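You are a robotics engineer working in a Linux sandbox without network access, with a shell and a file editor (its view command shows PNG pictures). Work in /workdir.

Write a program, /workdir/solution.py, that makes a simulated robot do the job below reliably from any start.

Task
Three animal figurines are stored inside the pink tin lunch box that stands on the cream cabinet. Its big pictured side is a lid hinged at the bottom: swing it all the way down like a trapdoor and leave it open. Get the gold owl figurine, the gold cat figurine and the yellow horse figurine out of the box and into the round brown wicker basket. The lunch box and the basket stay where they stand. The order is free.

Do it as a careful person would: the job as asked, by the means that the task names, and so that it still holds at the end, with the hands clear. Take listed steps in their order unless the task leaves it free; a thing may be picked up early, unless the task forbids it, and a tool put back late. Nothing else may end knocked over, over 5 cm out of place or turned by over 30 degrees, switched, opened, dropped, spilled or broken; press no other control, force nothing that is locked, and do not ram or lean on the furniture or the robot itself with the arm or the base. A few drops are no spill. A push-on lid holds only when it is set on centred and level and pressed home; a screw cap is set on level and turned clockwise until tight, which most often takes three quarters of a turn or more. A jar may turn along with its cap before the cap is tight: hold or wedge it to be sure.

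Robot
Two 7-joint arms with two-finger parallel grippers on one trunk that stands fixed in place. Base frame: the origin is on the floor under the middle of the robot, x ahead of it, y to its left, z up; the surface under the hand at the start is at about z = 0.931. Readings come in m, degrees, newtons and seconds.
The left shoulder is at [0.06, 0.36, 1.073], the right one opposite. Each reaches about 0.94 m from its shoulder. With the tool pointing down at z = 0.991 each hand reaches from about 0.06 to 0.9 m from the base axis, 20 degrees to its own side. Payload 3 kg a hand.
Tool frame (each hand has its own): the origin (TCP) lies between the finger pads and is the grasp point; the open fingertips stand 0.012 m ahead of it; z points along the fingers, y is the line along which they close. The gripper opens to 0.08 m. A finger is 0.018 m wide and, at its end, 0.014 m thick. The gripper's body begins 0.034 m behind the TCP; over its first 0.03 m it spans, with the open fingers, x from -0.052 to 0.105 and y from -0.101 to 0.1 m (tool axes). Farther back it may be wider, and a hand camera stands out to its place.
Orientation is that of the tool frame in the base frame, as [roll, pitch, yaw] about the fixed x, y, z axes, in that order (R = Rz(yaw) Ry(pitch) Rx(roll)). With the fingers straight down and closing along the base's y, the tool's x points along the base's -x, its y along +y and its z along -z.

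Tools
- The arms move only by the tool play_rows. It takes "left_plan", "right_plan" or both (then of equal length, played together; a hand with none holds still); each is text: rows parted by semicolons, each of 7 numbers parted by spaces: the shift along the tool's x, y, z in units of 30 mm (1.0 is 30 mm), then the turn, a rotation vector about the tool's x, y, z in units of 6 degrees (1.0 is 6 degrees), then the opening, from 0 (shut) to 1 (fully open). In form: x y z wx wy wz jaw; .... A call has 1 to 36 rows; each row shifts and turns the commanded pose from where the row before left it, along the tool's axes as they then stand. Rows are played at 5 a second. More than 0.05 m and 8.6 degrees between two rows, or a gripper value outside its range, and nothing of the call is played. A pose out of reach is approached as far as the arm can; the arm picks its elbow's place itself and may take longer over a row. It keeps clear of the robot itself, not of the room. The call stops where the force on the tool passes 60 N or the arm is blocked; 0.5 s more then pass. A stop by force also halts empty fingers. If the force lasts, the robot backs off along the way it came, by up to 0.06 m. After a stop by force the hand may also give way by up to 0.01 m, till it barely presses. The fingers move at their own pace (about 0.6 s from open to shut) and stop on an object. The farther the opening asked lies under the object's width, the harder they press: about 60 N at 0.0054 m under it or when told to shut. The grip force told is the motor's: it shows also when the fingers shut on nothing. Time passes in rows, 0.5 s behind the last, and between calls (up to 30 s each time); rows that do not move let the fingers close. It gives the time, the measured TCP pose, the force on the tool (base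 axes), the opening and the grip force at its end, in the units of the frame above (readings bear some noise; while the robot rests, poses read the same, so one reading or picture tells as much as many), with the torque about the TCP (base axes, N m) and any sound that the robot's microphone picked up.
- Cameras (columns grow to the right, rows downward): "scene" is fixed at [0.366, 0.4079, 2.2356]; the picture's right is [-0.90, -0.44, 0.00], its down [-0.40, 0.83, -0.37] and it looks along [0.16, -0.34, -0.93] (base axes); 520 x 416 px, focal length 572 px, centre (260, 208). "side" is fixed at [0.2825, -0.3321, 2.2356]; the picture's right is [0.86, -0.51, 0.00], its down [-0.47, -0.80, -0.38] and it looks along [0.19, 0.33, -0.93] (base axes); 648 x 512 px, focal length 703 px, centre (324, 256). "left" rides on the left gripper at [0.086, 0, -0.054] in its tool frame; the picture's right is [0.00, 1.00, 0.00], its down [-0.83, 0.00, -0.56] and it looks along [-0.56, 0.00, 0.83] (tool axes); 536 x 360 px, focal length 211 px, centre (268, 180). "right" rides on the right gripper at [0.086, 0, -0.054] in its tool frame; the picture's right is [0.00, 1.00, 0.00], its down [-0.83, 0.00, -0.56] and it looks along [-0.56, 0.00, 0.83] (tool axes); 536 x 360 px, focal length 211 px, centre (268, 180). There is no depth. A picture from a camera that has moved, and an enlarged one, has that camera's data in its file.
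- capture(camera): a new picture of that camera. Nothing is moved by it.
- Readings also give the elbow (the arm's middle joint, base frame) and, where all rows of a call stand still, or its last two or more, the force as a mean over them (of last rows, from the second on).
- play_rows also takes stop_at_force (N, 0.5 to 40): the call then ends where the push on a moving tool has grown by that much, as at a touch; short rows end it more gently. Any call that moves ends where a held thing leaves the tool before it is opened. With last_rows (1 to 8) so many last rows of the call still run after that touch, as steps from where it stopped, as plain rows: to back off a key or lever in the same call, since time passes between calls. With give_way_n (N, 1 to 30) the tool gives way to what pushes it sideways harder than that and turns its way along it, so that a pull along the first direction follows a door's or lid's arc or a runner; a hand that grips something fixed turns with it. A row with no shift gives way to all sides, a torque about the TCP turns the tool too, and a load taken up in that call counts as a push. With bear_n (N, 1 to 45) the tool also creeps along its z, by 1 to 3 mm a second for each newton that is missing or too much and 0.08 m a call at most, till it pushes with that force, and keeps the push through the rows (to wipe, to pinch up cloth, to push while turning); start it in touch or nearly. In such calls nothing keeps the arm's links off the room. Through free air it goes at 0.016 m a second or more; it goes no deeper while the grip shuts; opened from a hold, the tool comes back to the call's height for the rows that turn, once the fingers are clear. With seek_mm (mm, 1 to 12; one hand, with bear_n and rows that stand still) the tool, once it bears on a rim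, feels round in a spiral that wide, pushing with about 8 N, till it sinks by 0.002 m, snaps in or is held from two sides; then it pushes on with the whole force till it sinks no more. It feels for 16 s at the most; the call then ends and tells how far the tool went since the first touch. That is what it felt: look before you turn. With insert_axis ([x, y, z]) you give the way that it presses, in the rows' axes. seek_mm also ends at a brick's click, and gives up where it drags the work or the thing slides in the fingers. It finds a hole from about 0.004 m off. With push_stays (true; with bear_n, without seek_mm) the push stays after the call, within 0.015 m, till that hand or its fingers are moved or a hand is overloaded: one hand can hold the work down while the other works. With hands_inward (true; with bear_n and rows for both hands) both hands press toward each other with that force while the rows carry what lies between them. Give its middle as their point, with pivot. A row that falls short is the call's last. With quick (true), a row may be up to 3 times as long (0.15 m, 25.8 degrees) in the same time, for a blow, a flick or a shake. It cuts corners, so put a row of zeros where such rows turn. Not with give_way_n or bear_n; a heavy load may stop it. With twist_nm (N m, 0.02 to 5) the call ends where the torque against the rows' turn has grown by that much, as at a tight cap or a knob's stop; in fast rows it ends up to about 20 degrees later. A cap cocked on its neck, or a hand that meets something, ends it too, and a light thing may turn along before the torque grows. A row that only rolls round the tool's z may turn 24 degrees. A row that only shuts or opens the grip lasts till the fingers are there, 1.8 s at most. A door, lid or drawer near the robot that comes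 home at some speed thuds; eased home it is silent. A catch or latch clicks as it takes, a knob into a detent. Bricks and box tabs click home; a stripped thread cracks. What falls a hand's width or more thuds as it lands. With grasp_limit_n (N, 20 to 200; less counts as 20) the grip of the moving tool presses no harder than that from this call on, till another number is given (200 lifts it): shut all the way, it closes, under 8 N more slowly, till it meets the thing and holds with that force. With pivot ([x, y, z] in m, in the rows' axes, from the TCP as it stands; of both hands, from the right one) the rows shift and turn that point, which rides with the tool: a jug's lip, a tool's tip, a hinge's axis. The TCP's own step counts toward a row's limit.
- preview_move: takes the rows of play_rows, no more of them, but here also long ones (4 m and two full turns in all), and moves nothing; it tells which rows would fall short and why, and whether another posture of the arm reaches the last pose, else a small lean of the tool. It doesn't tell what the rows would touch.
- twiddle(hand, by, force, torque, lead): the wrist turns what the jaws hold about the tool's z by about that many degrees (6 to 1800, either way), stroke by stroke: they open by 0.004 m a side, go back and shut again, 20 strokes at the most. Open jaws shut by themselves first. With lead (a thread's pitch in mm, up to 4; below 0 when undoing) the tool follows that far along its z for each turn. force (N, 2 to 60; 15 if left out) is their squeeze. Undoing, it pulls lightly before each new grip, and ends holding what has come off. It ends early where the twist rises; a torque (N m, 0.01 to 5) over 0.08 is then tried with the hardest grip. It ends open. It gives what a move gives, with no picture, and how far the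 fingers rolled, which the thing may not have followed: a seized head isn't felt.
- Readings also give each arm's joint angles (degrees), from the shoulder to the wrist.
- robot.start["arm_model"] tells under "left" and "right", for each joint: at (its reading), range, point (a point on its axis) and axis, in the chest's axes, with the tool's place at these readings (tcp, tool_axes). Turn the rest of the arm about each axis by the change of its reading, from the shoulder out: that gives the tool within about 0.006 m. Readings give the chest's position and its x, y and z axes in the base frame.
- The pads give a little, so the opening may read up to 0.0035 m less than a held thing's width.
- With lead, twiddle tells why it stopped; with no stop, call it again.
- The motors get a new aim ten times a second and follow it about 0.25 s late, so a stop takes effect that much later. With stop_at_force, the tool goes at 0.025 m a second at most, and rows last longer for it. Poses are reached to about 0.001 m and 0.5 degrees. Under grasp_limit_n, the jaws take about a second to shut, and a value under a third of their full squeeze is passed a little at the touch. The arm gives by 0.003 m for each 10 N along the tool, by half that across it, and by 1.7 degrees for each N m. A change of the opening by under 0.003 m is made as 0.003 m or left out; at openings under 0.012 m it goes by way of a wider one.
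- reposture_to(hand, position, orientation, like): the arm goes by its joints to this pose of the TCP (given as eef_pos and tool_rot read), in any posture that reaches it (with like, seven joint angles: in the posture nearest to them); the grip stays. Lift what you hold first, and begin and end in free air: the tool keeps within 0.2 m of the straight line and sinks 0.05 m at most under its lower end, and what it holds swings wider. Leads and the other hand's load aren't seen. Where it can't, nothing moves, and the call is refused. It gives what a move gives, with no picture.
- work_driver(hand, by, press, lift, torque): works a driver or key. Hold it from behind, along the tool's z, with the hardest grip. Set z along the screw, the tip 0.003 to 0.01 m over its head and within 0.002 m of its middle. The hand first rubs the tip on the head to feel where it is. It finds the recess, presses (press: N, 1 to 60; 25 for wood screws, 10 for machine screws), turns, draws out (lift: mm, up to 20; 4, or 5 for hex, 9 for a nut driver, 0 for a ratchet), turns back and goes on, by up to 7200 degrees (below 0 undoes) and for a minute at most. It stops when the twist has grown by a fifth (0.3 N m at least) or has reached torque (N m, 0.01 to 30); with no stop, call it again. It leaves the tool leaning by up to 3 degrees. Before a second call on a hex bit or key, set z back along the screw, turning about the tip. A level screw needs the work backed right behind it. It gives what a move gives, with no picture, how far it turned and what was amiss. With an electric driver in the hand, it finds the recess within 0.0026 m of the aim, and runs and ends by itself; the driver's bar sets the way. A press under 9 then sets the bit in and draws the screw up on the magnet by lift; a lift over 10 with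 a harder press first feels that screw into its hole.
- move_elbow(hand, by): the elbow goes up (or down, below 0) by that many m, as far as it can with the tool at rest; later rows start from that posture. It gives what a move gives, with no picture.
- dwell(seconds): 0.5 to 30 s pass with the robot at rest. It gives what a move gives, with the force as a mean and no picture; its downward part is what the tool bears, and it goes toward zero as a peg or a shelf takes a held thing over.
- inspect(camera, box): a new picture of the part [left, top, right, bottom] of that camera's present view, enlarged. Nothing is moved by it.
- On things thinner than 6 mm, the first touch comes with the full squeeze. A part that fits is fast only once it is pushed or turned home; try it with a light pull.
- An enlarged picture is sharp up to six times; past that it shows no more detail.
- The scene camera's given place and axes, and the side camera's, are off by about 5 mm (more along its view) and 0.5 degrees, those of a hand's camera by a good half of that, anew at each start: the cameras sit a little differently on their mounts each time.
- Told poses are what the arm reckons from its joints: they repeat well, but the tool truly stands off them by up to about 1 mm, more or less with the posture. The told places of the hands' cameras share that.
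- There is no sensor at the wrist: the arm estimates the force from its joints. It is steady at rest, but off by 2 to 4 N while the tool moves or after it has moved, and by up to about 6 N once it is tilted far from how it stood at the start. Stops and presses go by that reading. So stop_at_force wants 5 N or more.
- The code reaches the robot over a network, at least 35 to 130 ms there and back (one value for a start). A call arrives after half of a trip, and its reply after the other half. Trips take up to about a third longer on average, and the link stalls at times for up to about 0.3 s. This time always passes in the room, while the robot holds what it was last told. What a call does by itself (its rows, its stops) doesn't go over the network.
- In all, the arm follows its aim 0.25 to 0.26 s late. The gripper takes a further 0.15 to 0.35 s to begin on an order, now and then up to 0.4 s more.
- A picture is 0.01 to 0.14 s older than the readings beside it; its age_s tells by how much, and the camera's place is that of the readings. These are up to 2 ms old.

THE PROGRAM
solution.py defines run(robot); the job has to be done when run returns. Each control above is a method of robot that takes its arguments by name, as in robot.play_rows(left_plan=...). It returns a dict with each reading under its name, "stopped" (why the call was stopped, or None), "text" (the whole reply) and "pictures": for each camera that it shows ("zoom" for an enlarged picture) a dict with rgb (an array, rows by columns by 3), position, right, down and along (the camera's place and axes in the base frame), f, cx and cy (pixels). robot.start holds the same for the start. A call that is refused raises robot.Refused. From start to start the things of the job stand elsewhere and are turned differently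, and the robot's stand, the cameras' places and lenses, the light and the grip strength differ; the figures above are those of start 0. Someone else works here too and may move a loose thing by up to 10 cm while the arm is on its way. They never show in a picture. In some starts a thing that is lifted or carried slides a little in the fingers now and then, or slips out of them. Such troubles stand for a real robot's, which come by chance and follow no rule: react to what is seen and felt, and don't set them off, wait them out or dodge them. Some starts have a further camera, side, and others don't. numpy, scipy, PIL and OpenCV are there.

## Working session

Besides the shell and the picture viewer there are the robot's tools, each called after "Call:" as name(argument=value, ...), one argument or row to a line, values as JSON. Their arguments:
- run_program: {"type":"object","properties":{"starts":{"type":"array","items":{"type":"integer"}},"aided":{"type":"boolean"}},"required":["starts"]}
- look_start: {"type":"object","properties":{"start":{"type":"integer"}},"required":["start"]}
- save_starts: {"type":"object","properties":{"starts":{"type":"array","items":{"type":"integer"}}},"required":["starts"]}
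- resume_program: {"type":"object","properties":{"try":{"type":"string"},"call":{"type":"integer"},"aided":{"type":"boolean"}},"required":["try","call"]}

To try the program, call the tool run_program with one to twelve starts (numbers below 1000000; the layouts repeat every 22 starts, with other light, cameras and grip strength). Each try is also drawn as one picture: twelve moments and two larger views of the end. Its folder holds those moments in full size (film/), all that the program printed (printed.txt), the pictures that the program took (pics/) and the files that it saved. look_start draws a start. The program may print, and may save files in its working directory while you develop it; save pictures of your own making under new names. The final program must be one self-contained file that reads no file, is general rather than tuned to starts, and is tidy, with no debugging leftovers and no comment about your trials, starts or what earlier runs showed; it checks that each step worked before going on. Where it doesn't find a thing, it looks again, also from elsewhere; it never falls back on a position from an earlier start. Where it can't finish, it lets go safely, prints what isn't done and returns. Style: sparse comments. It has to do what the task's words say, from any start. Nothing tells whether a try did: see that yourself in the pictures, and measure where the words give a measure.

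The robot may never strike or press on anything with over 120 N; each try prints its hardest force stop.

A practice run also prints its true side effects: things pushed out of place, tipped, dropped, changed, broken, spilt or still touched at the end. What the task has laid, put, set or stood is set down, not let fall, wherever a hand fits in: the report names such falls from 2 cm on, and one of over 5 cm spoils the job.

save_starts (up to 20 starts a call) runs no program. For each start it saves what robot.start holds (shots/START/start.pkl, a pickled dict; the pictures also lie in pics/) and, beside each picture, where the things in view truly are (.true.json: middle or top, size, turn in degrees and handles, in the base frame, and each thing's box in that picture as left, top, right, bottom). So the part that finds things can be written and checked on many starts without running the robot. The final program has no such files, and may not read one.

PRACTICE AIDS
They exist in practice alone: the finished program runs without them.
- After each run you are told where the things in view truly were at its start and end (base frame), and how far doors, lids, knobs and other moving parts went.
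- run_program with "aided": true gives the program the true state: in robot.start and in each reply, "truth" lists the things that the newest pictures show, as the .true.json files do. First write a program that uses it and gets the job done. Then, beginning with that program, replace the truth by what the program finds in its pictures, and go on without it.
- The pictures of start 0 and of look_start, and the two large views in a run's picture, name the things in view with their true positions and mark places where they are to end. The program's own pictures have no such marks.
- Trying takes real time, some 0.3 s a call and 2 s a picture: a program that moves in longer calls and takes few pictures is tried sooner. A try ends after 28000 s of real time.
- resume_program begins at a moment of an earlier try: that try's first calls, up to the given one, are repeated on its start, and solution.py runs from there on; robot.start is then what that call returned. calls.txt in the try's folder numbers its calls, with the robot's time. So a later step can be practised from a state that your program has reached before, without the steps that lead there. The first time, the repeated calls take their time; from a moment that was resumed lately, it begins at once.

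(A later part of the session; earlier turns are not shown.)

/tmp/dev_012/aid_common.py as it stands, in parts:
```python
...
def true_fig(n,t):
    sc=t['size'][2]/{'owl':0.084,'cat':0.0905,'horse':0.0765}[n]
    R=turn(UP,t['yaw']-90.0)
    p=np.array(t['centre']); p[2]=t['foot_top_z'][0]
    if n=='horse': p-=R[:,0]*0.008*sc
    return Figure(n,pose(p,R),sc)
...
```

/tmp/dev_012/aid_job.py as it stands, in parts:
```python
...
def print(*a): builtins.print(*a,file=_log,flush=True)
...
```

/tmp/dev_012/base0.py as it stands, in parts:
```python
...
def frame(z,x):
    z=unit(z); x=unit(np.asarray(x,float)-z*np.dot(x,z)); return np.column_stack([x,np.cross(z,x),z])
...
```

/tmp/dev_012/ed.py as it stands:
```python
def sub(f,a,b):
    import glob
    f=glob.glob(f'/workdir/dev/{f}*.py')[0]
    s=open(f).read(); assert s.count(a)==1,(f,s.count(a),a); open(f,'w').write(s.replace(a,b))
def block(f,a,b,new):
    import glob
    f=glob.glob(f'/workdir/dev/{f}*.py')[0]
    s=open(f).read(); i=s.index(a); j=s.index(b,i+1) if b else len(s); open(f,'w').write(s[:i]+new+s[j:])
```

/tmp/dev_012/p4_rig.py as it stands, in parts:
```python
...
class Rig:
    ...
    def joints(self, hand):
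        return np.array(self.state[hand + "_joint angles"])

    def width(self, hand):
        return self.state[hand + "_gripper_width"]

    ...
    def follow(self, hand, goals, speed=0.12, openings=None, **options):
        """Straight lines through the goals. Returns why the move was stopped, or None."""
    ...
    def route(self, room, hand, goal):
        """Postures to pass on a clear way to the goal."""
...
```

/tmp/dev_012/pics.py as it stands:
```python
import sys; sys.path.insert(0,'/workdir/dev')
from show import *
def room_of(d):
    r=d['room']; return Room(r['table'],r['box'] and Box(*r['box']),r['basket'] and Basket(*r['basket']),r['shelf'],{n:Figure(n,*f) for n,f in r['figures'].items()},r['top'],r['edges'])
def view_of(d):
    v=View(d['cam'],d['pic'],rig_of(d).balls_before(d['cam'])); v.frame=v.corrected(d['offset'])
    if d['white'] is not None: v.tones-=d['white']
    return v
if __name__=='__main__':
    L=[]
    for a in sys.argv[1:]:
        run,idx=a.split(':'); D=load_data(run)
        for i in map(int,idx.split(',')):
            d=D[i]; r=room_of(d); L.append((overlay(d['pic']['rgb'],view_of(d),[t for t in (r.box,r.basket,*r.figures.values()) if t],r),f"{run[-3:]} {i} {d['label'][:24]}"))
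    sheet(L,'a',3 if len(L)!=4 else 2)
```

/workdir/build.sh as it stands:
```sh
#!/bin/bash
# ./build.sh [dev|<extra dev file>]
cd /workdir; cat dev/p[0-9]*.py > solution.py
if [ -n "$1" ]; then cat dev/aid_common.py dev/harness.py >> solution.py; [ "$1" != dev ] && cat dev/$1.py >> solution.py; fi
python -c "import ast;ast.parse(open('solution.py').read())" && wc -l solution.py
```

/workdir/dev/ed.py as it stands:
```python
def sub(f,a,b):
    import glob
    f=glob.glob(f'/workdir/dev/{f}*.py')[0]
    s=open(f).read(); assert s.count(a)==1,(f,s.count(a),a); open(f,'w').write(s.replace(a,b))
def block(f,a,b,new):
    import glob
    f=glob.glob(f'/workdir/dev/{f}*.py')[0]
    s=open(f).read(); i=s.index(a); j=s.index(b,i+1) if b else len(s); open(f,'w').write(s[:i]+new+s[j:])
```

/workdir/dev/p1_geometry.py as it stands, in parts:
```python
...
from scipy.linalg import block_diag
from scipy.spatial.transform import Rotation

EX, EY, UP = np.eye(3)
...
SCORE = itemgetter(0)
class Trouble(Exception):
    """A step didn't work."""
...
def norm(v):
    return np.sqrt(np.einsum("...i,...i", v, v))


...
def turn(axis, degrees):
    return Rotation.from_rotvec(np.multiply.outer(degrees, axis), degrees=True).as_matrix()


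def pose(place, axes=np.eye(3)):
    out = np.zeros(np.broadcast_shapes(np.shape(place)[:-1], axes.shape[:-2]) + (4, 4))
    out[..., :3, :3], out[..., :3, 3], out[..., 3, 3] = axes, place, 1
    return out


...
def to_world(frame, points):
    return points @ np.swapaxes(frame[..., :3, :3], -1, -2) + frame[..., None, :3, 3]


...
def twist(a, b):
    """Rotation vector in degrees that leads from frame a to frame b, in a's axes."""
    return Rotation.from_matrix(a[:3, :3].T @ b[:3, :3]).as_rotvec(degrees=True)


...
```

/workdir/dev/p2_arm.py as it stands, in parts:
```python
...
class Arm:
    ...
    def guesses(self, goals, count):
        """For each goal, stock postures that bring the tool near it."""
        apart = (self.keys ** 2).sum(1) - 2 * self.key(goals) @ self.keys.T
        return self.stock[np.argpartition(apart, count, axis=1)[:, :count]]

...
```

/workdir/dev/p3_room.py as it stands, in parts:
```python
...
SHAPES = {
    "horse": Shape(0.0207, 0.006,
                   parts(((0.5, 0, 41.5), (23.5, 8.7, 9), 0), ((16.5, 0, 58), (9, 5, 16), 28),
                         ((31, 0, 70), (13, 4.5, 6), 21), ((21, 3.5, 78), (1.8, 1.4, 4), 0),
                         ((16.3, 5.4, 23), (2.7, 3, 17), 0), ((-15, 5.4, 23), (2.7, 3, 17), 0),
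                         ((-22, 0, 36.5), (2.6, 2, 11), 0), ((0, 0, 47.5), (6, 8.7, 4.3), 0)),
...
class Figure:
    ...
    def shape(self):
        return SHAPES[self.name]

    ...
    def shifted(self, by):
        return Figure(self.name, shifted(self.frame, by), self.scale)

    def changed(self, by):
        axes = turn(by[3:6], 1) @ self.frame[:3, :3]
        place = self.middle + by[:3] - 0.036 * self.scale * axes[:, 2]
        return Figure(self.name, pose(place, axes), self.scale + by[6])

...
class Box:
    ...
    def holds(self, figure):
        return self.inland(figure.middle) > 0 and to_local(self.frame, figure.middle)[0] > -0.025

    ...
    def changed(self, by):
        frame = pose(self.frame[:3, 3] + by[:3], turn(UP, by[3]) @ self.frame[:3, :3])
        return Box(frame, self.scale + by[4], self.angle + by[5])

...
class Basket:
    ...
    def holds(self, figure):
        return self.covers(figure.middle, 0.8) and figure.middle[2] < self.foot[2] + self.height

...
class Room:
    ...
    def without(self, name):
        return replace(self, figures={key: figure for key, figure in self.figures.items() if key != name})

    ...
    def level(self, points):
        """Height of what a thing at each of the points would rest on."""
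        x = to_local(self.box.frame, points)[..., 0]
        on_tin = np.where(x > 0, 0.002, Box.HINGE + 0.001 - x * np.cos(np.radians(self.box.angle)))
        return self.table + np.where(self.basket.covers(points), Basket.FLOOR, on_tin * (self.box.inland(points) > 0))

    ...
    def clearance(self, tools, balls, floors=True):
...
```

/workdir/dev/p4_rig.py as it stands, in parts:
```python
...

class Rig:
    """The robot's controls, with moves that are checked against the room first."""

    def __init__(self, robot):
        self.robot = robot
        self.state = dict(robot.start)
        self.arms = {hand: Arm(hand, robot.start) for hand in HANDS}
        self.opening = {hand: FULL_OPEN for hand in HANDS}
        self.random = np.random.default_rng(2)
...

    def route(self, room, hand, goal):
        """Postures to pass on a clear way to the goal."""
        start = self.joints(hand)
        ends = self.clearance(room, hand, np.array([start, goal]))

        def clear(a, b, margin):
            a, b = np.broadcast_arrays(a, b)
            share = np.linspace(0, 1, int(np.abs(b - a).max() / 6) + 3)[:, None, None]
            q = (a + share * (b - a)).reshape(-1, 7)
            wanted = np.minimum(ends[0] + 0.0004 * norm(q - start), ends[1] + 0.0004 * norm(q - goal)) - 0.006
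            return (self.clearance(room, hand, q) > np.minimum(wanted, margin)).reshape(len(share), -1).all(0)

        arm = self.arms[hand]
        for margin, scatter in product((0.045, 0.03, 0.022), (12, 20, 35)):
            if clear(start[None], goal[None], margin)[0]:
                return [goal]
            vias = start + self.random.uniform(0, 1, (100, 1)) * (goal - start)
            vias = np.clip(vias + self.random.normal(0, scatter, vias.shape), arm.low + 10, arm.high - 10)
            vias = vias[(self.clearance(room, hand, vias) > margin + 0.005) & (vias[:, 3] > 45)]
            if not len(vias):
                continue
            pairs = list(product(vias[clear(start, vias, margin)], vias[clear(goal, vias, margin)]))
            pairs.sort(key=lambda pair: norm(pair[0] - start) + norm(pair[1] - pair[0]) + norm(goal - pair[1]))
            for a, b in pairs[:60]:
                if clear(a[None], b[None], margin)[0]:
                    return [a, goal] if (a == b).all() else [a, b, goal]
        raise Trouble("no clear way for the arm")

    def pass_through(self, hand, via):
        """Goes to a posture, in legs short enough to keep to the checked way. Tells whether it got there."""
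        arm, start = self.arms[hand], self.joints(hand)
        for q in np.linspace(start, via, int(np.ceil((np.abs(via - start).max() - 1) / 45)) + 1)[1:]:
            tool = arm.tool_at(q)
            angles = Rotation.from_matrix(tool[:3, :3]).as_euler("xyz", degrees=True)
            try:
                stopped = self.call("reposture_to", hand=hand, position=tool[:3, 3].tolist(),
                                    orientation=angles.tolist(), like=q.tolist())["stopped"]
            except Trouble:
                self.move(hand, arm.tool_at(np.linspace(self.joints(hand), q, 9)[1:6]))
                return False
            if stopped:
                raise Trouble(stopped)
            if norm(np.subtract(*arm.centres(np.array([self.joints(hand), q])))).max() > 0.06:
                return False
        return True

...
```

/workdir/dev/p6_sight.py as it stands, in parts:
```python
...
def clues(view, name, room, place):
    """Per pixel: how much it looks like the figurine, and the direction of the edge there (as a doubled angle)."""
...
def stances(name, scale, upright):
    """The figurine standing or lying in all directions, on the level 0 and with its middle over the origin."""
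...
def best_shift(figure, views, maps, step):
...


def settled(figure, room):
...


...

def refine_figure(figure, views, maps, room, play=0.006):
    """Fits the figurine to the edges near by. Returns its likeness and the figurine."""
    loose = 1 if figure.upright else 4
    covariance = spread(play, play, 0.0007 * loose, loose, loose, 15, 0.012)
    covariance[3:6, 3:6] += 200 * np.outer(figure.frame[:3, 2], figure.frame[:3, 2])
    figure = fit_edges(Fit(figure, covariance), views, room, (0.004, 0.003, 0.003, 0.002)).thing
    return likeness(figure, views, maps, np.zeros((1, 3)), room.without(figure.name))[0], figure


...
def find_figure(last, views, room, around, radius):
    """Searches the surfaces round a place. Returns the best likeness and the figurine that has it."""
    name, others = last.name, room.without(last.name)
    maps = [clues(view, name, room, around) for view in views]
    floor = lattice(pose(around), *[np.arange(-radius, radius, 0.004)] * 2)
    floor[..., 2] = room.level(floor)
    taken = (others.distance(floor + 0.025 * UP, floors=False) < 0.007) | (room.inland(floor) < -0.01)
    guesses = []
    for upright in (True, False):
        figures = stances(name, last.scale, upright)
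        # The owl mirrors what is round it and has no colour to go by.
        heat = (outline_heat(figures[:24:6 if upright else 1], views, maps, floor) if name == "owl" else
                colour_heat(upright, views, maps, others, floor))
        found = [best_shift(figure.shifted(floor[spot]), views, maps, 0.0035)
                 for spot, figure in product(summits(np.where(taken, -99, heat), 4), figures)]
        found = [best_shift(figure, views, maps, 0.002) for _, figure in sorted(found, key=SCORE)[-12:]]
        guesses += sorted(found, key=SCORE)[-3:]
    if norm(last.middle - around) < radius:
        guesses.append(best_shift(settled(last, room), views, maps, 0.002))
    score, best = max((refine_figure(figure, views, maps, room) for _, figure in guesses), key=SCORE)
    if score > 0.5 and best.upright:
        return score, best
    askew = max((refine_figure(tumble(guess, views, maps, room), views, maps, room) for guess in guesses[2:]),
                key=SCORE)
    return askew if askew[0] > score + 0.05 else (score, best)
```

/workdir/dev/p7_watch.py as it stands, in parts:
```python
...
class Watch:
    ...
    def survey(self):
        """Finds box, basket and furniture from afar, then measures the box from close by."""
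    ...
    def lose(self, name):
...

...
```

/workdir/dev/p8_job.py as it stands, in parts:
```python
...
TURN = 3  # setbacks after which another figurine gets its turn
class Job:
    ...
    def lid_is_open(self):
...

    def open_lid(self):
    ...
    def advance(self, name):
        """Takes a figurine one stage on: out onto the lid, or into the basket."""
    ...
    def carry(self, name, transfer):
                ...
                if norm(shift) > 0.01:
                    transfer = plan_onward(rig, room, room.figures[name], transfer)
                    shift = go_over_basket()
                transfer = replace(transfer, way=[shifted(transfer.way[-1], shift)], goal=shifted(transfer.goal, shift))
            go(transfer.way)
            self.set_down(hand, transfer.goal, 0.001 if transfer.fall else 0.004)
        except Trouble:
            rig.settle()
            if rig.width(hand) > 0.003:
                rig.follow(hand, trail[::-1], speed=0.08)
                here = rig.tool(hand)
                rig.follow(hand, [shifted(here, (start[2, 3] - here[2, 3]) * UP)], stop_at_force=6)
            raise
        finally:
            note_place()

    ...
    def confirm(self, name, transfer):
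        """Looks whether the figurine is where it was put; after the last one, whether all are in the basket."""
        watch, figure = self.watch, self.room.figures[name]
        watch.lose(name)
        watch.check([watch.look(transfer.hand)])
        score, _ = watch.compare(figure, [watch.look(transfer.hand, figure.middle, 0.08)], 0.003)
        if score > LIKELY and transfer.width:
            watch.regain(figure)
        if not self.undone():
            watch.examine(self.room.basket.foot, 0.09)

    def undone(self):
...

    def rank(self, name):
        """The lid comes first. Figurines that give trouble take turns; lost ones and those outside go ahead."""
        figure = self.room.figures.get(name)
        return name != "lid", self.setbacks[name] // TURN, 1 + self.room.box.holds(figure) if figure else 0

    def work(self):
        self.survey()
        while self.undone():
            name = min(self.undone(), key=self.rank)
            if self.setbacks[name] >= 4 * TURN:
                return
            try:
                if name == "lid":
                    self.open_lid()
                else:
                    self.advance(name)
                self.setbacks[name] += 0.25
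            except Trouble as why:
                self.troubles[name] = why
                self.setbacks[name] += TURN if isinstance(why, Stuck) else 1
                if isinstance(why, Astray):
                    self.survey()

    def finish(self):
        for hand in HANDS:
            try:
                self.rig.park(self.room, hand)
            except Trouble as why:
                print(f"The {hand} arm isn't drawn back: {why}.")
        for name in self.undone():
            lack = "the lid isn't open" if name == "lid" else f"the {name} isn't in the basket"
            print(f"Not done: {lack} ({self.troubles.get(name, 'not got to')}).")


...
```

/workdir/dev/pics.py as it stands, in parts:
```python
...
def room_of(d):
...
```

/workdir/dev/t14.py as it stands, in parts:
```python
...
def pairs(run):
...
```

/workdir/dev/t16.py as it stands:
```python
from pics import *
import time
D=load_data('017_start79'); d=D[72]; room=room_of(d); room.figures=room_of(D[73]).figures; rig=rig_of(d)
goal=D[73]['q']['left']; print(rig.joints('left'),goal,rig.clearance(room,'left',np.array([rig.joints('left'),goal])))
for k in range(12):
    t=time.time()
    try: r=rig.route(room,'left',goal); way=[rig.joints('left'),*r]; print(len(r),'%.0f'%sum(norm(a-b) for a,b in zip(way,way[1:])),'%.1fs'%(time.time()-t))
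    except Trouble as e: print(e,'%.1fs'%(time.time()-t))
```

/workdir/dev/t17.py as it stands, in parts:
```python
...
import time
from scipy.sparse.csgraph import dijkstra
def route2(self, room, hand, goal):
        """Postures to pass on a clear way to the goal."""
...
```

```bash
cd /workdir && cat > /tmp/e.py <<'EOF'
import sys; sys.path.insert(0,'/workdir/dev')
from ed import *
sub('p1','from scipy.spatial.transform','from scipy.sparse.csgraph import dijkstra\nfrom scipy.spatial.transform')
sub('p4','''class Rig:''','''def find_way(nodes, clear):
    """The nodes to pass from the first one to the second, or None. A link is checked once a way uses it."""
    costs = norm(nodes[:, None] - nodes) ** 2
    for _ in range(80):
        onward, way = dijkstra(costs, indices=1, return_predecessors=True)[1], [0]
        if onward[0] < 0:
            break
        while way[-1] != 1:
            way.append(onward[way[-1]])
        for a, b in zip(way, way[1:]):
            costs[[a, b], [b, a]] *= clear(nodes[a], nodes[b])
        if costs[way[:-1], way[1:]].all():
            stops = [0]
            while stops[-1] != 1:
                stops.append(next(b for b in way[::-1] if clear(nodes[stops[-1]], nodes[b])))
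            return list(nodes[stops[1:]])
    return None


class Rig:''')
block('p4','    def route(','    def pass_through','''    def route(self, room, hand, goal):
        """Postures to pass on a clear way to the goal. Near its ends the way needs less room."""
        def spare(q):
            wanted = np.minimum(ends[0] + 0.0004 * norm(q - start), ends[1] + 0.0004 * norm(q - goal)) - 0.006
            return self.clearance(room, hand, q) - np.minimum(wanted, margin)

        def clear(a, b):
            return spare(np.linspace(a, b, int(np.abs(b - a).max() / 5) + 3)).min() > 0

        arm, start = self.arms[hand], self.joints(hand)
        ends = self.clearance(room, hand, np.array([start, goal]))
        for margin, scatter in product((0.045, 0.03, 0.022), (20, 35)):
            if clear(start, goal):
                return [goal]
            vias = start + self.random.uniform(-0.2, 1.2, (500, 1)).clip(0, 1) * (goal - start)
            vias = self.random.normal(vias, self.random.uniform(3, scatter, (500, 1))).clip(arm.low + 10, arm.high - 10)
            way = find_way(np.vstack([start, goal, vias[(spare(vias) > 0.008) & (vias[:, 3] > 45)][:120]]), clear)
            if way:
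                return way
        raise Trouble("no clear way for the arm")

''')
sub('p8','''            if rig.width(hand) > 0.003:
                rig.follow(hand, trail[::-1], speed=0.08)
''','''            if rig.width(hand) > 0.003:
                for other in filter(self.in_basket, room.without(name).figures):
                    self.watch.lose(other)
                rig.follow(hand, trail[::-1], speed=0.08)
''')
sub('p8','''        watch, figure = self.watch, self.room.figures[name]
        watch.lose(name)
''','''        watch, figure = self.watch, settled(self.room.figures[name], self.room)
        watch.lose(name)
''')
block('p8','    def rank(self','    def finish','''    def rank(self, name):
        """The lid comes first, then a figurine just lost. The rest take turns, those outside the box ahead."""
        figure = self.room.figures.get(name)
        just_lost = not figure and not isinstance(self.troubles.get(name), Stuck)
        return name != "lid", not just_lost, self.setbacks[name] // TURN, bool(figure and self.room.box.holds(figure))

    def work(self):
        self.survey()
        while hopeful := [name for name in self.undone() if self.setbacks[name] < 5 * TURN]:
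            name = min(hopeful, key=self.rank)
            self.troubles.pop(name, None)
            try:
                if name == "lid":
                    self.open_lid()
                elif self.lid_is_open():
                    self.advance(name)
                else:
                    return
                self.setbacks[name] += 0.25
            except Trouble as why:
                self.troubles[name] = why
                self.setbacks[name] += TURN if isinstance(why, Stuck) else 1
                if isinstance(why, Astray):
                    self.survey()

''')
EOF
python /tmp/e.py; ./build.sh dev; cd dev; OMP_NUM_THREADS=1 python t16.py; python --version; grep -B3 -A12 "Fingers" ../runs/017_start75/log.txt | cut -c1-200 | head -60
```

```text
2164 solution.py
[-10.9  -0.7  38.7 122.5 -26.3  61.4 -59.2] [ 94.4  28.5 -92.4 140.1 -29.7  -3.8  66.3] [0.0383 0.0189]
4 339 0.4s
4 317 0.8s
5 323 0.3s
5 450 2.5s
5 340 1.3s
4 382 3.9s
4 308 0.2s
5 339 1.5s
no clear way for the arm 4.6s
no clear way for the arm 4.3s
5 332 0.2s
5 331 1.6s
Python 3.13.15
     pic 0 scene 
best_fit  0.0s Fingers share 0.98 n 60
     pic 1 right 
best_fit  0.0s Fingers share 1.00 n 60
     pic 2 left 
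     pic 3 side 
best_fit  1.3s Box share 0.59 n 255
take_box  0.0s 0.91 box err [ 2.5  0.6 -0.  -0.3 -1.  -0.4] true [0.723 0.105]
find_furniture  0.0s (array([-0.247,  0.249,  0.   ]), array([-0.3  ,  0.24 , -0.415]))
best_fit  0.1s Basket share 0.87 n 307
find_basket  0.1s box err [ 2.5  0.6 -0.  -0.3 -1.  -0.4] true [0.723 0.105] basket err [ 1.7 -0.9 -0.  -0.2  1.2] true [0.691, -0.188]
plan_views  0.2s left
     #6 repo r 6.8 [0.2554, -0.4308, 1.2308] F [0.8, -0.6, 1.0] w 0.08 q [-19 -63   0 143   0 100 -19] dq 1 gap 0.075 
     #7 repo l 8.1 [0.5112, 0.1456, 1.2911] F [-2.8, 1.1, -1.5] w 0.08 q [  8 -12  13 100   9  88  -2] dq 0 gap 0.075 
     #8 repo l 9.9 [0.636, 0.2033, 1.2654] F [-1.8, 0.2, -0.9] w 0.08 q [  5   2   7  90   8  80 -46] dq 12 gap 0.050 
     pic 4 left 
```

```bash
cd /workdir && grep -n -B22 "find_figure  1.9s 0.58" runs/017_start75/log.txt | grep "pic\|check\|repo" | cut -c1-170; grep -n -B12 -m1 "^compare" runs/017_start75/log.txt | grep "pic\|check"| cut -c1-170; python dev/track.py 017_start75 cat | head -5;  python dev/track.py 017_start75 horse | head -4; cat dev/t15.py
```

```text
50-     #30 repo l 44.6 [0.6222, 0.1405, 1.0893] F [-2.2, -1.4, -0.6] w 0.08 q [ 20  -3   0 135 -14  10  16] dq 0 gap 0.077 
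51-     pic 11 left 
52-     pic 12 left zoom
53-     #34 repo l 47.8 [0.6211, 0.0769, 1.074] F [-1.6, 0.0, -0.3] w 0.08 q [ 24   4   4 122 -31  31  54] dq 0 gap 0.077 
54-     #35 repo l 49.5 [0.6317, 0.0435, 1.0898] F [-1.0, -1.0, -0.7] w 0.08 q [ 32  10   4 109 -47  52  91] dq 3 gap 0.077 
55-     pic 13 left 
56-     pic 14 left zoom
60-     pic 15 scene 
61-     pic 16 side 
64-check_basket  0.6s box err [ 4.8 -0.3 -2.1 -0.1  0.6 -0.6] true [0.723 0.105] basket err [ 0.5 -3.5 -2.3 -0.4  2.4] true [0.691, -0.188]
73-     pic 18 left zoom
76-     pic 19 left 
77-     pic 20 left zoom
80-     pic 21 scene 
81-     pic 22 side 
84-check_basket  1.7s box err [ 4.6 -0.3 -2.1 -0.1  0.6 -0.6] true [0.723 0.105] basket err [ 0.5 -3.4 -2.3 -0.3  2.4] true [0.691, -0.188]
0 survey  box [0.723 0.105] yaw -1.7 | cat in box [ 25. -64.  44.] yaw -92 tilt 0 | basket rel [ 55. 228.  -1.]
11 examine (array box [0.723 0.105] yaw -1.7 | cat in box [ 25. -65.  44.] yaw -92 tilt 0 | basket rel [ 55. 227.  -1.]
62 confirm horse box [0.723 0.105] yaw -1.7 | cat in box [ 25. -65.  44.] yaw -92 tilt 0 | basket rel [ 56. 226.  -1.]
72 confirm cat box [0.724 0.105] yaw -1.7 | cat in box [-125.  -46.   51.] yaw -91 tilt 2 | basket rel [-92. 250.   6.]
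78 carry cat box [0.724 0.105] yaw -1.7 | cat in box [   7. -296.  173.] yaw -98 tilt 4 | basket rel [ 32.  -4. 128.]
0 survey  box [0.723 0.105] yaw -1.7 | horse in box [31. -0. 37.] yaw -92 tilt 0 | basket rel [ 63. 292.  -8.]
29 examine (array box [0.723 0.105] yaw -1.7 | horse in box [ 5.  0. 40.] yaw -97 tilt 7 | basket rel [ 37. 293.  -5.]
41 confirm horse box [0.723 0.105] yaw -1.7 | horse in box [-128.  -44.   44.] yaw -96 tilt 2 | basket rel [-97. 253.  -1.]
47 examine (array box [0.723 0.105] yaw -1.7 | horse in box [-194.   47.    8.] yaw 85 tilt 103 | basket rel [-160.  346.  -37.]
from t14 import *
# show find_figure results on recorded pairs: run:name:i,j
L=[]
for arg in sys.argv[1:]:
    run,name,idx=arg.split(':'); P=list(pairs(run))
    if not idx: print([(i,a['label'][-5:]) for i,a,b in P]); continue
    for k in map(int,idx.split(',')):
        i,a,b=P[k]; place,radius=eval(a['label'][8:],{'array':np.array}); room=room_of(b); target=np.append(place[:2],room.table+0.045)
        V=[view_of(a),view_of(b)]; s,f=find_figure(Figure(name,pose(np.zeros(3))),V,room,target,radius)
        for d,v in zip((a,b),V):
            im=overlay(d['pic']['rgb'],v,[f],room); c=v.project(np.array(d['truth'][name+' figurine']['centre'])).astype(int); r=int(0.07*v.pixels_per_metre(target))
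            L.append((im[max(c[1]-r,0):c[1]+r,max(c[0]-r,0):c[0]+r],f'{run[-2:]} {k} {s:.2f}'))
if L: sheet(L,'a',4,400,400)
```

```bash
cd /workdir/dev && OMP_NUM_THREADS=1 python t15.py 017_start75:cat:0 017_start75:owl:0,1 017_start75:horse:0
```

```text
(no output)
```

View /workdir/v/a.png

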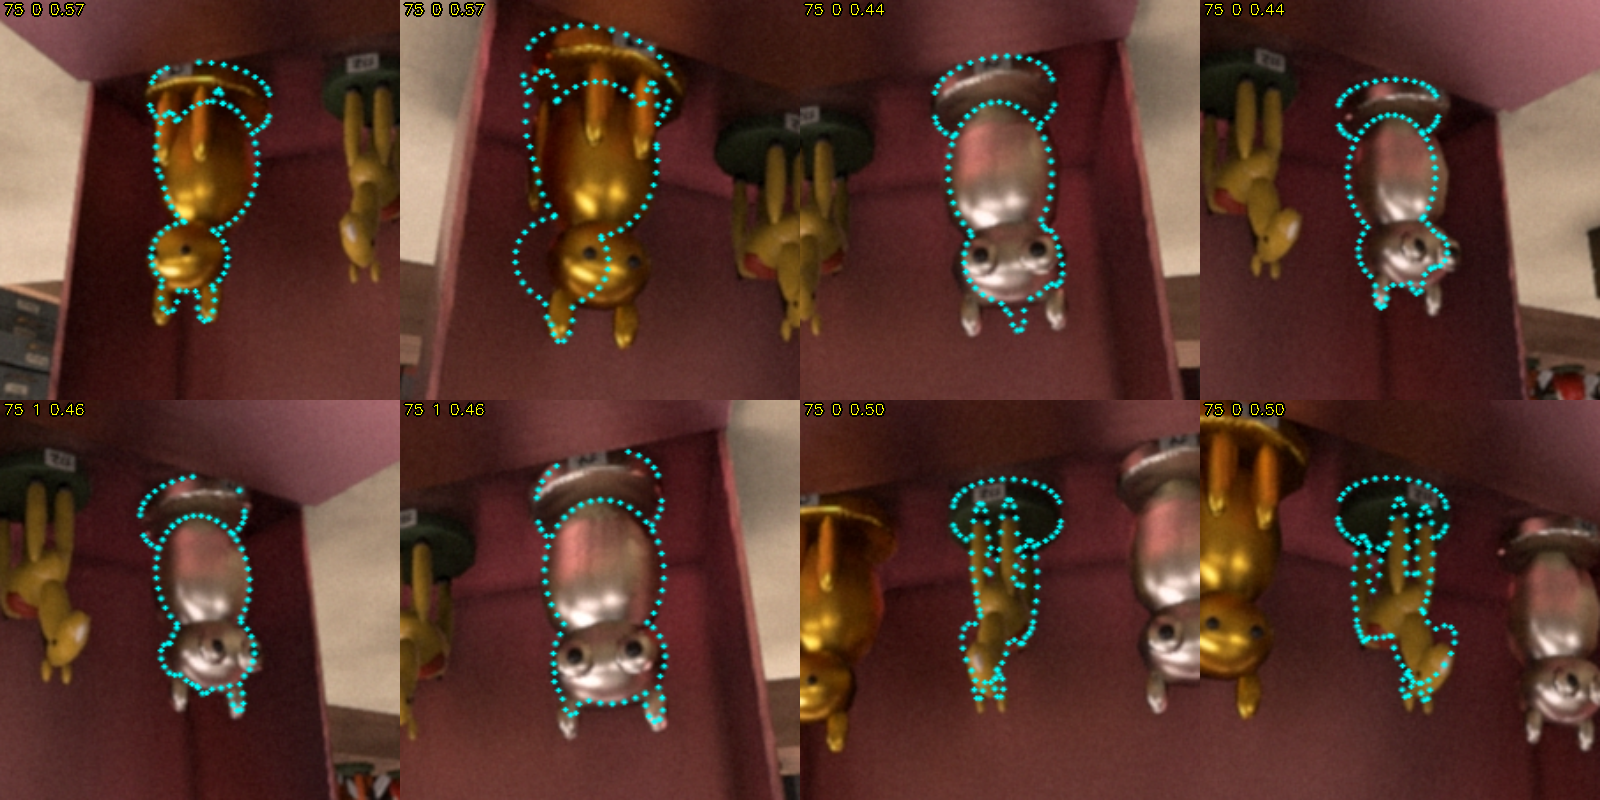

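```bash
cd /workdir/dev && cat aid_common.py && cat > t18.py <<'EOF'
from t14 import *
# cache first-examine cases
C=[]
for run in sorted(glob.glob('/workdir/runs/01[3-9]_*')):
    run=os.path.basename(run)
    try: i,a,b=next(pairs(run))
    except Exception as e: continue
    place,radius=eval(a['label'][8:],{'array':np.array}); room=room_of(b); target=np.append(place[:2],room.table+0.045); V=[view_of(a),view_of(b)]
    if int(run[9:])%2!=int(sys.argv[1]): continue
    F={}
    for name in sorted(SHAPES):
        s,f=find_figure(Figure(name,pose(np.zeros(3))),V,room,target,radius); room.figures[name]=f; F[name]=(s,f.frame,f.scale)
    C.append((run,a,b,F))
pickle.dump(C,open('/tmp/first%s.pkl'%sys.argv[1],'wb')); print(len(C))
EOF
export OMP_NUM_THREADS=1; (timeout 570 python t18.py 0 & timeout 570 python t18.py 1 & wait)
```

```text
SHELF_TRUE={0:(-.292,.178),1:(-.228,.25),2:(-.128,.25),3:(-.179,.249),4:(-.286,.31),5:(-.134,.251),6:(-.124,.25),7:(-.336,.25),8:(-.291,.185),9:(-.252,.25),10:(-.137,.249),11:(-.357,.248),12:(-.285,.286),13:(-.258,.249),14:(-.287,.221),15:(-.131,.25),16:(-.185,.251),17:(-.29,.312),18:(-.294,.177),19:(-.374,.251),20:(-.253,.249),21:(-.29,.30)}
PIV_TRUE=np.array([[0.733,0.187],[0.706,0.132],[0.592,0.171],[0.634,0.225],[0.778,0.037],[0.548,0.091],[0.603,0.111],[0.845,0.091],[0.716,0.277],[0.723,0.105],[0.585,0.215],[0.85,0.191],[0.773,0.083],[0.675,0.255],[0.778,0.08],[0.628,0.129],[0.663,0.125],[0.781,0.131],[0.699,0.279],[0.766,-0.334],[0.663,0.189],[0.723,0.061]])
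def true_fig(n,t):
    sc=t['size'][2]/{'owl':0.084,'cat':0.0905,'horse':0.0765}[n]
    R=turn(UP,t['yaw']-90.0)
    p=np.array(t['centre']); p[2]=t['foot_top_z'][0]
    if n=='horse': p-=R[:,0]*0.008*sc
    return Figure(n,pose(p,R),sc)
def true_box(T):
    l=T['lunch box lid']; p=np.array(l['pivot']); ax=np.array(l['axis'])
    return Box(aim(p,UP,np.cross(UP,ax)),(T['lunch box']['foot_top_z'][1]-T['lunch box']['foot_top_z'][0])/0.2055 if 'lunch box' in T else 1.0,l['now'])
def true_room(T):
    box=true_box(T); b=T['wicker basket']; z=b['foot_top_z'][0]
    k=int(np.argmin(norm(PIV_TRUE-box.frame[:2,3])))
    return Room(z,box,Basket(np.array([*b['centre'][:2],z]),b['size'][0]/2,b['size'][2]),box.frame@pose(np.array([*SHELF_TRUE[k],0])),
                {n:true_fig(n,T[n+' figurine']) for n in SHAPES},shifted(box.frame,-0.005*UP),(SHELF_TRUE[k][0]-0.045,SHELF_TRUE[k][0]+0.495,SHELF_TRUE[k][1]-0.665))
13
17
```

```bash
cd /workdir/dev && cat > t19.py <<'EOF'
from t14 import *
C=pickle.load(open('/tmp/first0.pkl','rb'))+pickle.load(open('/tmp/first1.pkl','rb'))
head=lambda f:to_world(f.frame,f.scale*np.array([f.shape.grips[0].point]))[0]
def polish(score,best,views,maps,room,n=12):
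    random=np.random.default_rng(5)
    for _ in range(n):
        f=best.changed(random.normal(0,(0,0,0.002,0,0,25,0.015)))
        f=best_shift(f,views,maps,0.001)[1]
        s,f=refine_figure(f,views,maps,room)
        if s>score: score,best=s,f
    return score,best
def grid(score,best,views,maps,room):
    G=[]
    foot=best.frame[:3,3].copy(); foot[2]=room.level(foot)
    for up,sc in product((-0.002,0.0,0.002),(0.96,1.0,1.04)):
        G+=[best_shift(f.shifted(foot+up*UP),views,maps,0.0012) for f in stances(best.name,sc,True)]
    return max([(score,best)]+[refine_figure(f,views,maps,room) for _,f in sorted(G,key=SCORE)[-3:]],key=SCORE)
E=[]
for run,a,b,F in sorted(C,key=lambda c:c[0]):
    room=room_of(b); V=[view_of(a),view_of(b)]
    for name in sorted(SHAPES):
        s,*f=F[name]; f=Figure(name,*f); t=true_fig(name,b['truth'][name+' figurine']); maps=[clues(v,name,room,f.middle) for v in V]
        t0=time.time(); R=[(s,f),polish(s,f,V,maps,room),grid(s,f,V,maps,room)]
        e=[[s,*(1000*(head(f)-head(t))),norm(twist(f.frame,t.frame)),100*(f.scale-t.scale)] for s,f in R]; E.append(e)
        if max(norm(np.array(e)[:,1:4]))>4 or max(np.array(e)[:,4])>8: print(run[9:],name,' | '.join('%.2f %.1f %.1f %.1f %.0fd %.1f%%'%tuple(x) for x in e),'%.1fs'%(time.time()-t0))
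        room.figures[name]=f
E=np.array(E); print(E[:,:,0].mean(0),E[:,:,0].min(0)); print(np.sqrt((E**2).mean(0)))
EOF
export OMP_NUM_THREADS=1; timeout 570 python t19.py
```

```text
65 horse 0.52 -2.2 -1.8 -3.3 2d -2.0% | 0.52 -2.2 -1.8 -3.3 2d -2.0% | 0.63 -1.7 -1.0 -0.8 1d -1.3% 2.8s
48 owl 0.44 1.8 2.4 -2.4 94d -1.8% | 0.47 1.4 2.2 -2.3 94d -2.6% | 0.56 -0.7 1.1 0.4 0d 1.0% 3.0s
68 cat 0.60 4.7 -0.1 -3.1 5d -0.0% | 0.74 3.1 0.1 -0.6 4d -1.9% | 0.73 3.9 0.0 -1.2 1d -0.1% 1.8s
68 owl 0.61 2.2 1.9 -0.8 168d -1.8% | 0.61 2.2 1.9 -0.8 168d -1.8% | 0.68 0.8 1.9 -0.0 0d 2.1% 2.9s
69 horse 0.47 -2.9 -0.8 -0.8 3d 4.0% | 0.50 -4.4 -0.9 -2.7 1d 2.3% | 0.64 -3.2 -1.0 -0.2 1d 0.3% 2.5s
75 cat 0.57 11.3 -6.6 -4.2 108d -1.4% | 0.60 5.5 -3.7 -0.6 131d -2.9% | 0.76 -0.0 -1.2 0.3 7d 2.1% 1.8s
75 horse 0.50 0.0 -1.2 -4.1 2d -1.6% | 0.50 0.0 -1.2 -4.1 2d -1.6% | 0.67 -0.5 -0.7 -0.4 1d -0.9% 2.6s
75 owl 0.44 6.4 0.9 -4.0 82d -1.4% | 0.49 0.9 1.4 -1.4 83d -2.0% | 0.55 0.4 0.1 0.2 1d 2.2% 2.8s
76 owl 0.56 -2.6 -2.0 0.9 0d 1.2% | 0.56 -2.4 -1.8 0.2 1d 0.7% | 0.57 -3.2 -2.4 0.8 1d -1.6% 2.8s
[0.6278 0.6495 0.6845] [0.4034 0.4392 0.5234]
[[ 0.6336  1.8859  1.111   1.5511 24.932   1.9289]
 [ 0.6556  1.3925  0.9183  1.2859 26.1487  1.631 ]
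 [ 0.6884  1.2292  0.7786  0.8009  1.2319  1.4053]]
```

```bash
cd /workdir && cp dev/p6_sight.py /tmp/p6_old.py && cd dev && export OMP_NUM_THREADS=1 && (timeout 280 python t14.py horse,cat,owl 017_start72 017_start79 016_start66 > /tmp/a0.txt 2>&1 & timeout 280 python t14.py horse,owl,cat 017_start75 017_start76 017_start82 > /tmp/b0.txt 2>&1 & wait); cd ..; cat > /tmp/e.py <<'EOF'
import sys; sys.path.insert(0,'/workdir/dev')
from ed import *
sub('p6','''def refine_figure(''','''def variants(figure, views, maps):
    """The figurine at the sizes, heights and turns about its own axis that fit the views best."""
    tried = [Figure(figure.name, shifted(figure.frame @ pose(np.zeros(3), turn(UP, spin)), up * UP), scale)
             for scale, up, spin in product((0.96, 1, 1.04), (-0.002, 0, 0.002), range(0, 360, 15))]
    return sorted((best_shift(one, views, maps, 0.0012) for one in tried), key=SCORE)[-3:]


def refine_figure(''')
sub('p6','''    guesses = []
    for upright in''','''    guesses, varied = [], []
    for upright in''')
sub('p6','''        guesses += sorted(found, key=SCORE)[-3:]
''','''        guesses += sorted(found, key=SCORE)[-3:]
        varied += variants(guesses[-1][1], views, maps)
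''')
sub('p6','''for _, figure in guesses), key=SCORE)
    if score > 0.5''','''for _, figure in guesses + varied), key=SCORE)
    if score > 0.5''')
EOF
python /tmp/e.py; cd dev;  (timeout 290 python t14.py horse,cat,owl 017_start72 017_start79 016_start66 > /tmp/a1.txt 2>&1 & timeout 290 python t14.py horse,owl,cat 017_start75 017_start76 017_start82 > /tmp/b1.txt 2>&1 & wait); for k in a b; do paste -d' ' /tmp/${k}0.txt <(cut -d'|' -f2 /tmp/${k}1.txt); done
```

```text
17 72 12 horse r0.11 POS  t 0 | 0.61 d8 t0 5s  0.63 d8 t0 7s
17 72 12 cat r0.11 POS  t 0 | 0.70 d1 t0 2s  0.75 d1 t0 3s
17 72 12 owl r0.11 POS  t 0 | 0.63 d2 t0 3s  0.64 d1 t0 5s
17 72 62 owl r0.19 POS  t 92 | 0.67 d8 t92 7s  0.67 d8 t92 9s
17 72 66 owl r0.08 POS  t 92 | 0.50 d7 t91 5s  0.51 d8 t91 6s
17 72 76 owl r0.19 POS  t 92 | 0.64 d7 t93 7s  0.64 d7 t93 9s
17 72 80 owl r0.08 POS  t 92 | 0.53 d8 t94 5s  0.55 d9 t93 7s
17 72 103 owl r0.09 POS B t 101 | 0.55 d6 t98 5s  0.57 d6 t100 8s
17 79 12 horse r0.11 POS  t 0 | 0.71 d7 t0 5s  0.73 d6 t0 7s
17 79 12 cat r0.11 POS  t 0 | 0.76 d1 t1 2s  0.81 d1 t0 4s
17 79 12 owl r0.11 POS  t 0 | 0.66 d1 t1 3s  0.68 d0 t0 5s
17 79 26 horse r0.09 POS B t 0 | 0.69 d7 t1 6s  0.69 d7 t1 8s
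17 79 42 cat r0.19 POS  t 113 | 0.87 d10 t115 4s  0.87 d10 t115 7s
17 79 48 cat r0.08 POS  t 113 | 0.77 d10 t113 4s  0.77 d10 t113 7s
17 79 58 cat r0.11 neg  t 113 | 0.69 d11 t113 4s  0.69 d11 t113 6s
17 79 101 cat r0.19 POS  t 112 | 0.85 d9 t115 5s  0.85 d9 t115 6s
17 79 105 cat r0.08 POS  t 112 | 0.86 d8 t113 5s  0.86 d8 t113 7s
17 79 120 cat r0.09 POS B t 155 | 0.73 d3 t153 4s  0.73 d3 t153 7s
16 66 14 horse r0.11 POS  t 0 | 0.78 d7 t1 5s  0.80 d6 t1 7s
16 66 14 cat r0.11 POS  t 0 | 0.81 d1 t1 2s  0.82 d0 t0 4s
16 66 14 owl r0.11 POS  t 0 | 0.57 d1 t1 3s  0.58 d1 t0 4s
16 66 58 cat r0.09 POS B t 0 | 0.81 d1 t0 3s  0.81 d1 t0 5s
16 66 78 owl r0.19 POS  t 2 | 0.78 d1 t1 6s  0.79 d1 t1 7s
16 66 84 owl r0.08 POS  t 2 | 0.65 d1 t0 3s  0.65 d1 t0 5s
16 66 90 owl r0.11 neg  t 2 | 0.29 d224 t93 5s  0.31 d230 t90 7s
16 66 96 owl r0.09 neg  t 2 | 0.28 d270 t94 6s  0.28 d270 t94 8s
16 66 102 owl r0.22 POS  t 2 | 0.68 d0 t1 7s  0.69 d1 t1 9s
16 66 110 owl r0.08 POS  t 2 | 0.65 d1 t0 3s  0.66 d0 t0 5s
16 66 116 owl r0.22 POS  t 2 | 0.69 d2 t1 7s  0.73 d1 t1 8s
16 66 122 owl r0.08 POS  t 2 | 0.68 d0 t0 3s  0.68 d0 t0 5s
16 66 132 owl r0.19 POS  t 104 | 0.70 d6 t106 7s  0.70 d6 t106 9s
16 66 138 owl r0.08 POS  t 104 | 0.61 d6 t105 5s  0.61 d6 t105 6s
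16 66 153 owl r0.09 POS B t 97 | 0.38 d6 t98 5s  0.38 d6 t98 7s
16 66 159 owl r0.08 POS B t 97 | 0.31 d22 t93 5s  0.33 d19 t95 6s
16 66 165 owl r0.19 POS B t 97 | 0.44 d7 t98 8s  0.49 d7 t97 9s
16 66 171 owl r0.08 POS B t 97 | 0.35 d16 t94 5s  0.35 d14 t93 7s
16 66 177 owl r0.11 neg B t 97 | 0.29 d476 t0 5s  0.30 d479 t0 6s
16 66 183 owl r0.22 POS B t 97 | 0.30 d13 t93 9s  0.35 d13 t93 10s
16 66 189 owl r0.08 POS B t 97 | 0.36 d17 t87 5s  0.35 d16 t93 7s
16 66 195 owl r0.22 POS B t 97 | 0.44 d6 t95 9s  0.44 d6 t95 10s
16 66 199 owl r0.08 POS B t 97 | 0.42 d7 t95 5s  0.42 d7 t95 7s
16 66 205 owl r0.22 neg B t 97 | 0.25 d298 t0 9s  0.28 d299 t0 10s
16 66 211 owl r0.22 neg B t 97 | 0.52 d520 t9 8s 
17 75 12 horse r0.11 POS  t 0 | 0.50 d8 t1 5s  0.67 d7 t0 7s
17 75 12 owl r0.11 POS  t 0 | 0.44 d5 t0 4s  0.56 d1 t0 4s
17 75 12 cat r0.11 POS  t 0 | 0.57 d7 t0 2s  0.76 d2 t0 4s
17 75 18 owl r0.11 POS  t 0 | 0.46 d1 t8 5s  0.54 d0 t0 5s
17 75 30 horse r0.11 POS  t 7 | 0.63 d8 t11 8s  0.53 d6 t0 8s
17 75 48 horse r0.19 POS  t 103 | 0.77 d7 t105 8s  0.79 d7 t104 9s
17 75 52 horse r0.08 POS  t 103 | 0.75 d7 t105 9s  0.77 d7 t104 10s
17 75 80 horse r0.19 neg B t 108 | 0.50 d262 t0 5s  0.50 d262 t0 7s
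17 75 80 cat r0.19 POS  t 2 | 0.92 d1 t0 2s  0.92 d1 t0 4s
17 75 84 horse r0.08 neg B t 108 | 0.40 d265 t0 8s  0.46 d264 t0 9s
17 75 84 cat r0.08 POS  t 2 | 0.74 d3 t1 2s  0.84 d1 t1 4s
17 75 114 horse r0.19 neg B t 108 | 0.24 d331 t88 7s  0.24 d331 t88 9s
17 75 114 owl r0.19 POS  t 2 | 0.71 d1 t0 5s  0.76 d2 t1 7s
17 75 118 horse r0.08 neg B t 108 | 0.17 d366 t77 8s  0.17 d366 t77 9s
17 75 118 owl r0.08 POS  t 2 | 0.64 d1 t1 3s  0.66 d1 t0 4s
17 75 129 horse r0.19 neg B t 108 | 0.00 d351 t0 8s  0.00 d351 t0 9s
17 75 129 owl r0.19 POS  t 2 | 0.74 d1 t0 6s  0.75 d0 t1 7s
17 75 133 horse r0.08 neg B t 108 | 0.14 d373 t88 8s  0.14 d373 t88 10s
17 75 133 owl r0.08 POS  t 2 | 0.65 d0 t1 3s  0.69 d0 t1 5s
17 75 139 horse r0.09 POS B t 108 | 0.70 d7 t110 8s  0.70 d7 t110 11s
17 75 152 owl r0.09 POS B t 12 | 0.29 d2 t0 5s  0.33 d3 t0 7s
17 76 12 horse r0.11 POS  t 0 | 0.53 d5 t0 5s  0.60 d4 t1 7s
17 76 12 owl r0.11 POS  t 0 | 0.56 d3 t0 3s  0.57 d4 t0 5s
17 76 12 cat r0.11 POS  t 0 | 0.69 d3 t0 2s  0.73 d4 t0 4s
17 82 10 horse r0.11 POS  t 0 | 0.64 d6 t0 6s  0.68 d6 t1 7s
17 82 10 owl r0.11 POS  t 0 | 0.72 d2 t0 3s  0.73 d1 t0 4s
17 82 10 cat r0.11 POS  t 0 | 0.79 d1 t0 2s  0.81 d1 t0 3s
17 82 26 horse r0.19 POS  t 2 | 0.65 d7 t1 5s  0.68 d6 t2 8s
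17 82 30 horse r0.08 POS  t 2 | 0.45 d6 t2 8s  0.46 d5 t0 10s
17 82 68 owl r0.19 POS  t 2 | 0.75 d1 t1 6s  0.75 d1 t1 7s
17 82 72 owl r0.08 POS  t 2 | 0.62 d1 t0 3s  0.62 d1 t0 5s
```

```bash
cd /workdir && sed -i 's/if score > 0.5 and best.upright/if score > 0.6 and best.upright/' dev/p6_sight.py && cd dev && cat > t20.py <<'EOF'
from t14 import *
for arg in sys.argv[2:]:
    run,idx=arg.split(':')
    for i,a,b in pairs(run):
        if str(i) not in idx.split(','): continue
        place,radius=eval(a['label'][8:],{'array':np.array}); room=room_of(b); target=np.append(place[:2],room.table+0.045); V=[view_of(a),view_of(b)]
        name=sys.argv[1]; s,f=find_figure(Figure(name,pose(np.zeros(3))),V,room,target,radius)
        print(run,i,name,radius,'%.2f'%s,{n:int(1000*norm((f.middle-b['truth'][n+' figurine']['centre'])[:2])) for n in SHAPES},list(room.figures))
EOF
export OMP_NUM_THREADS=1; (timeout 500 python t20.py cat 017_start75:52,139,118 017_start82:30,72 016_start65:36 016_start61:26,34 013_start61:36,56 017_start79:26 017_start72:66 & timeout 500 python t20.py horse 017_start79:48,105 016_start65:61 017_start72:66 017_start82:72 & wait)
```

```text
017_start79 48 horse 0.08 0.47 {'horse': 228, 'cat': 12, 'owl': 163} ['owl', 'horse']
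017_start79 105 horse 0.08 0.43 {'horse': 252, 'cat': 12, 'owl': 273} ['horse', 'owl']
016_start65 61 horse 0.08 0.43 {'horse': 223, 'cat': 4, 'owl': 194} ['owl', 'horse']
017_start72 66 horse 0.08 0.16 {'horse': 279, 'cat': 333, 'owl': 79} ['horse', 'cat']
017_start82 72 horse 0.08 0.18 {'horse': 344, 'cat': 363, 'owl': 116} ['horse', 'cat']
017_start75 52 cat 0.08 0.28 {'horse': 6, 'cat': 246, 'owl': 222} ['cat', 'owl']
017_start75 118 cat 0.08 0.19 {'horse': 352, 'cat': 305, 'owl': 97} ['cat']
017_start75 139 cat 0.09 0.77 {'horse': 46, 'cat': 0, 'owl': 235} ['cat', 'owl']
017_start82 30 cat 0.08 0.67 {'horse': 81, 'cat': 0, 'owl': 129} ['cat', 'owl']
017_start82 72 cat 0.08 0.13 {'horse': 351, 'cat': 364, 'owl': 105} ['horse', 'cat']
016_start65 36 cat 0.08 0.34 {'horse': 5, 'cat': 160, 'owl': 186} ['cat', 'owl']
016_start61 26 cat 0.08 0.74 {'horse': 122, 'cat': 1, 'owl': 130} ['cat', 'owl']
016_start61 34 cat 0.08 0.74 {'horse': 122, 'cat': 0, 'owl': 130} ['cat', 'owl']
013_start61 36 cat 0.08 0.23 {'horse': 3, 'cat': 228, 'owl': 203} ['cat', 'owl']
013_start61 56 cat 0.08 0.41 {'horse': 183, 'cat': 49, 'owl': 123} ['cat', 'owl']
017_start79 26 cat 0.09 0.30 {'horse': 5, 'cat': 267, 'owl': 382} ['cat', 'owl']
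017_start72 66 cat 0.08 0.21 {'horse': 305, 'cat': 358, 'owl': 117} ['horse', 'cat']
```

```bash
cd /workdir && ./build.sh dev
```

```text
2172 solution.py
```

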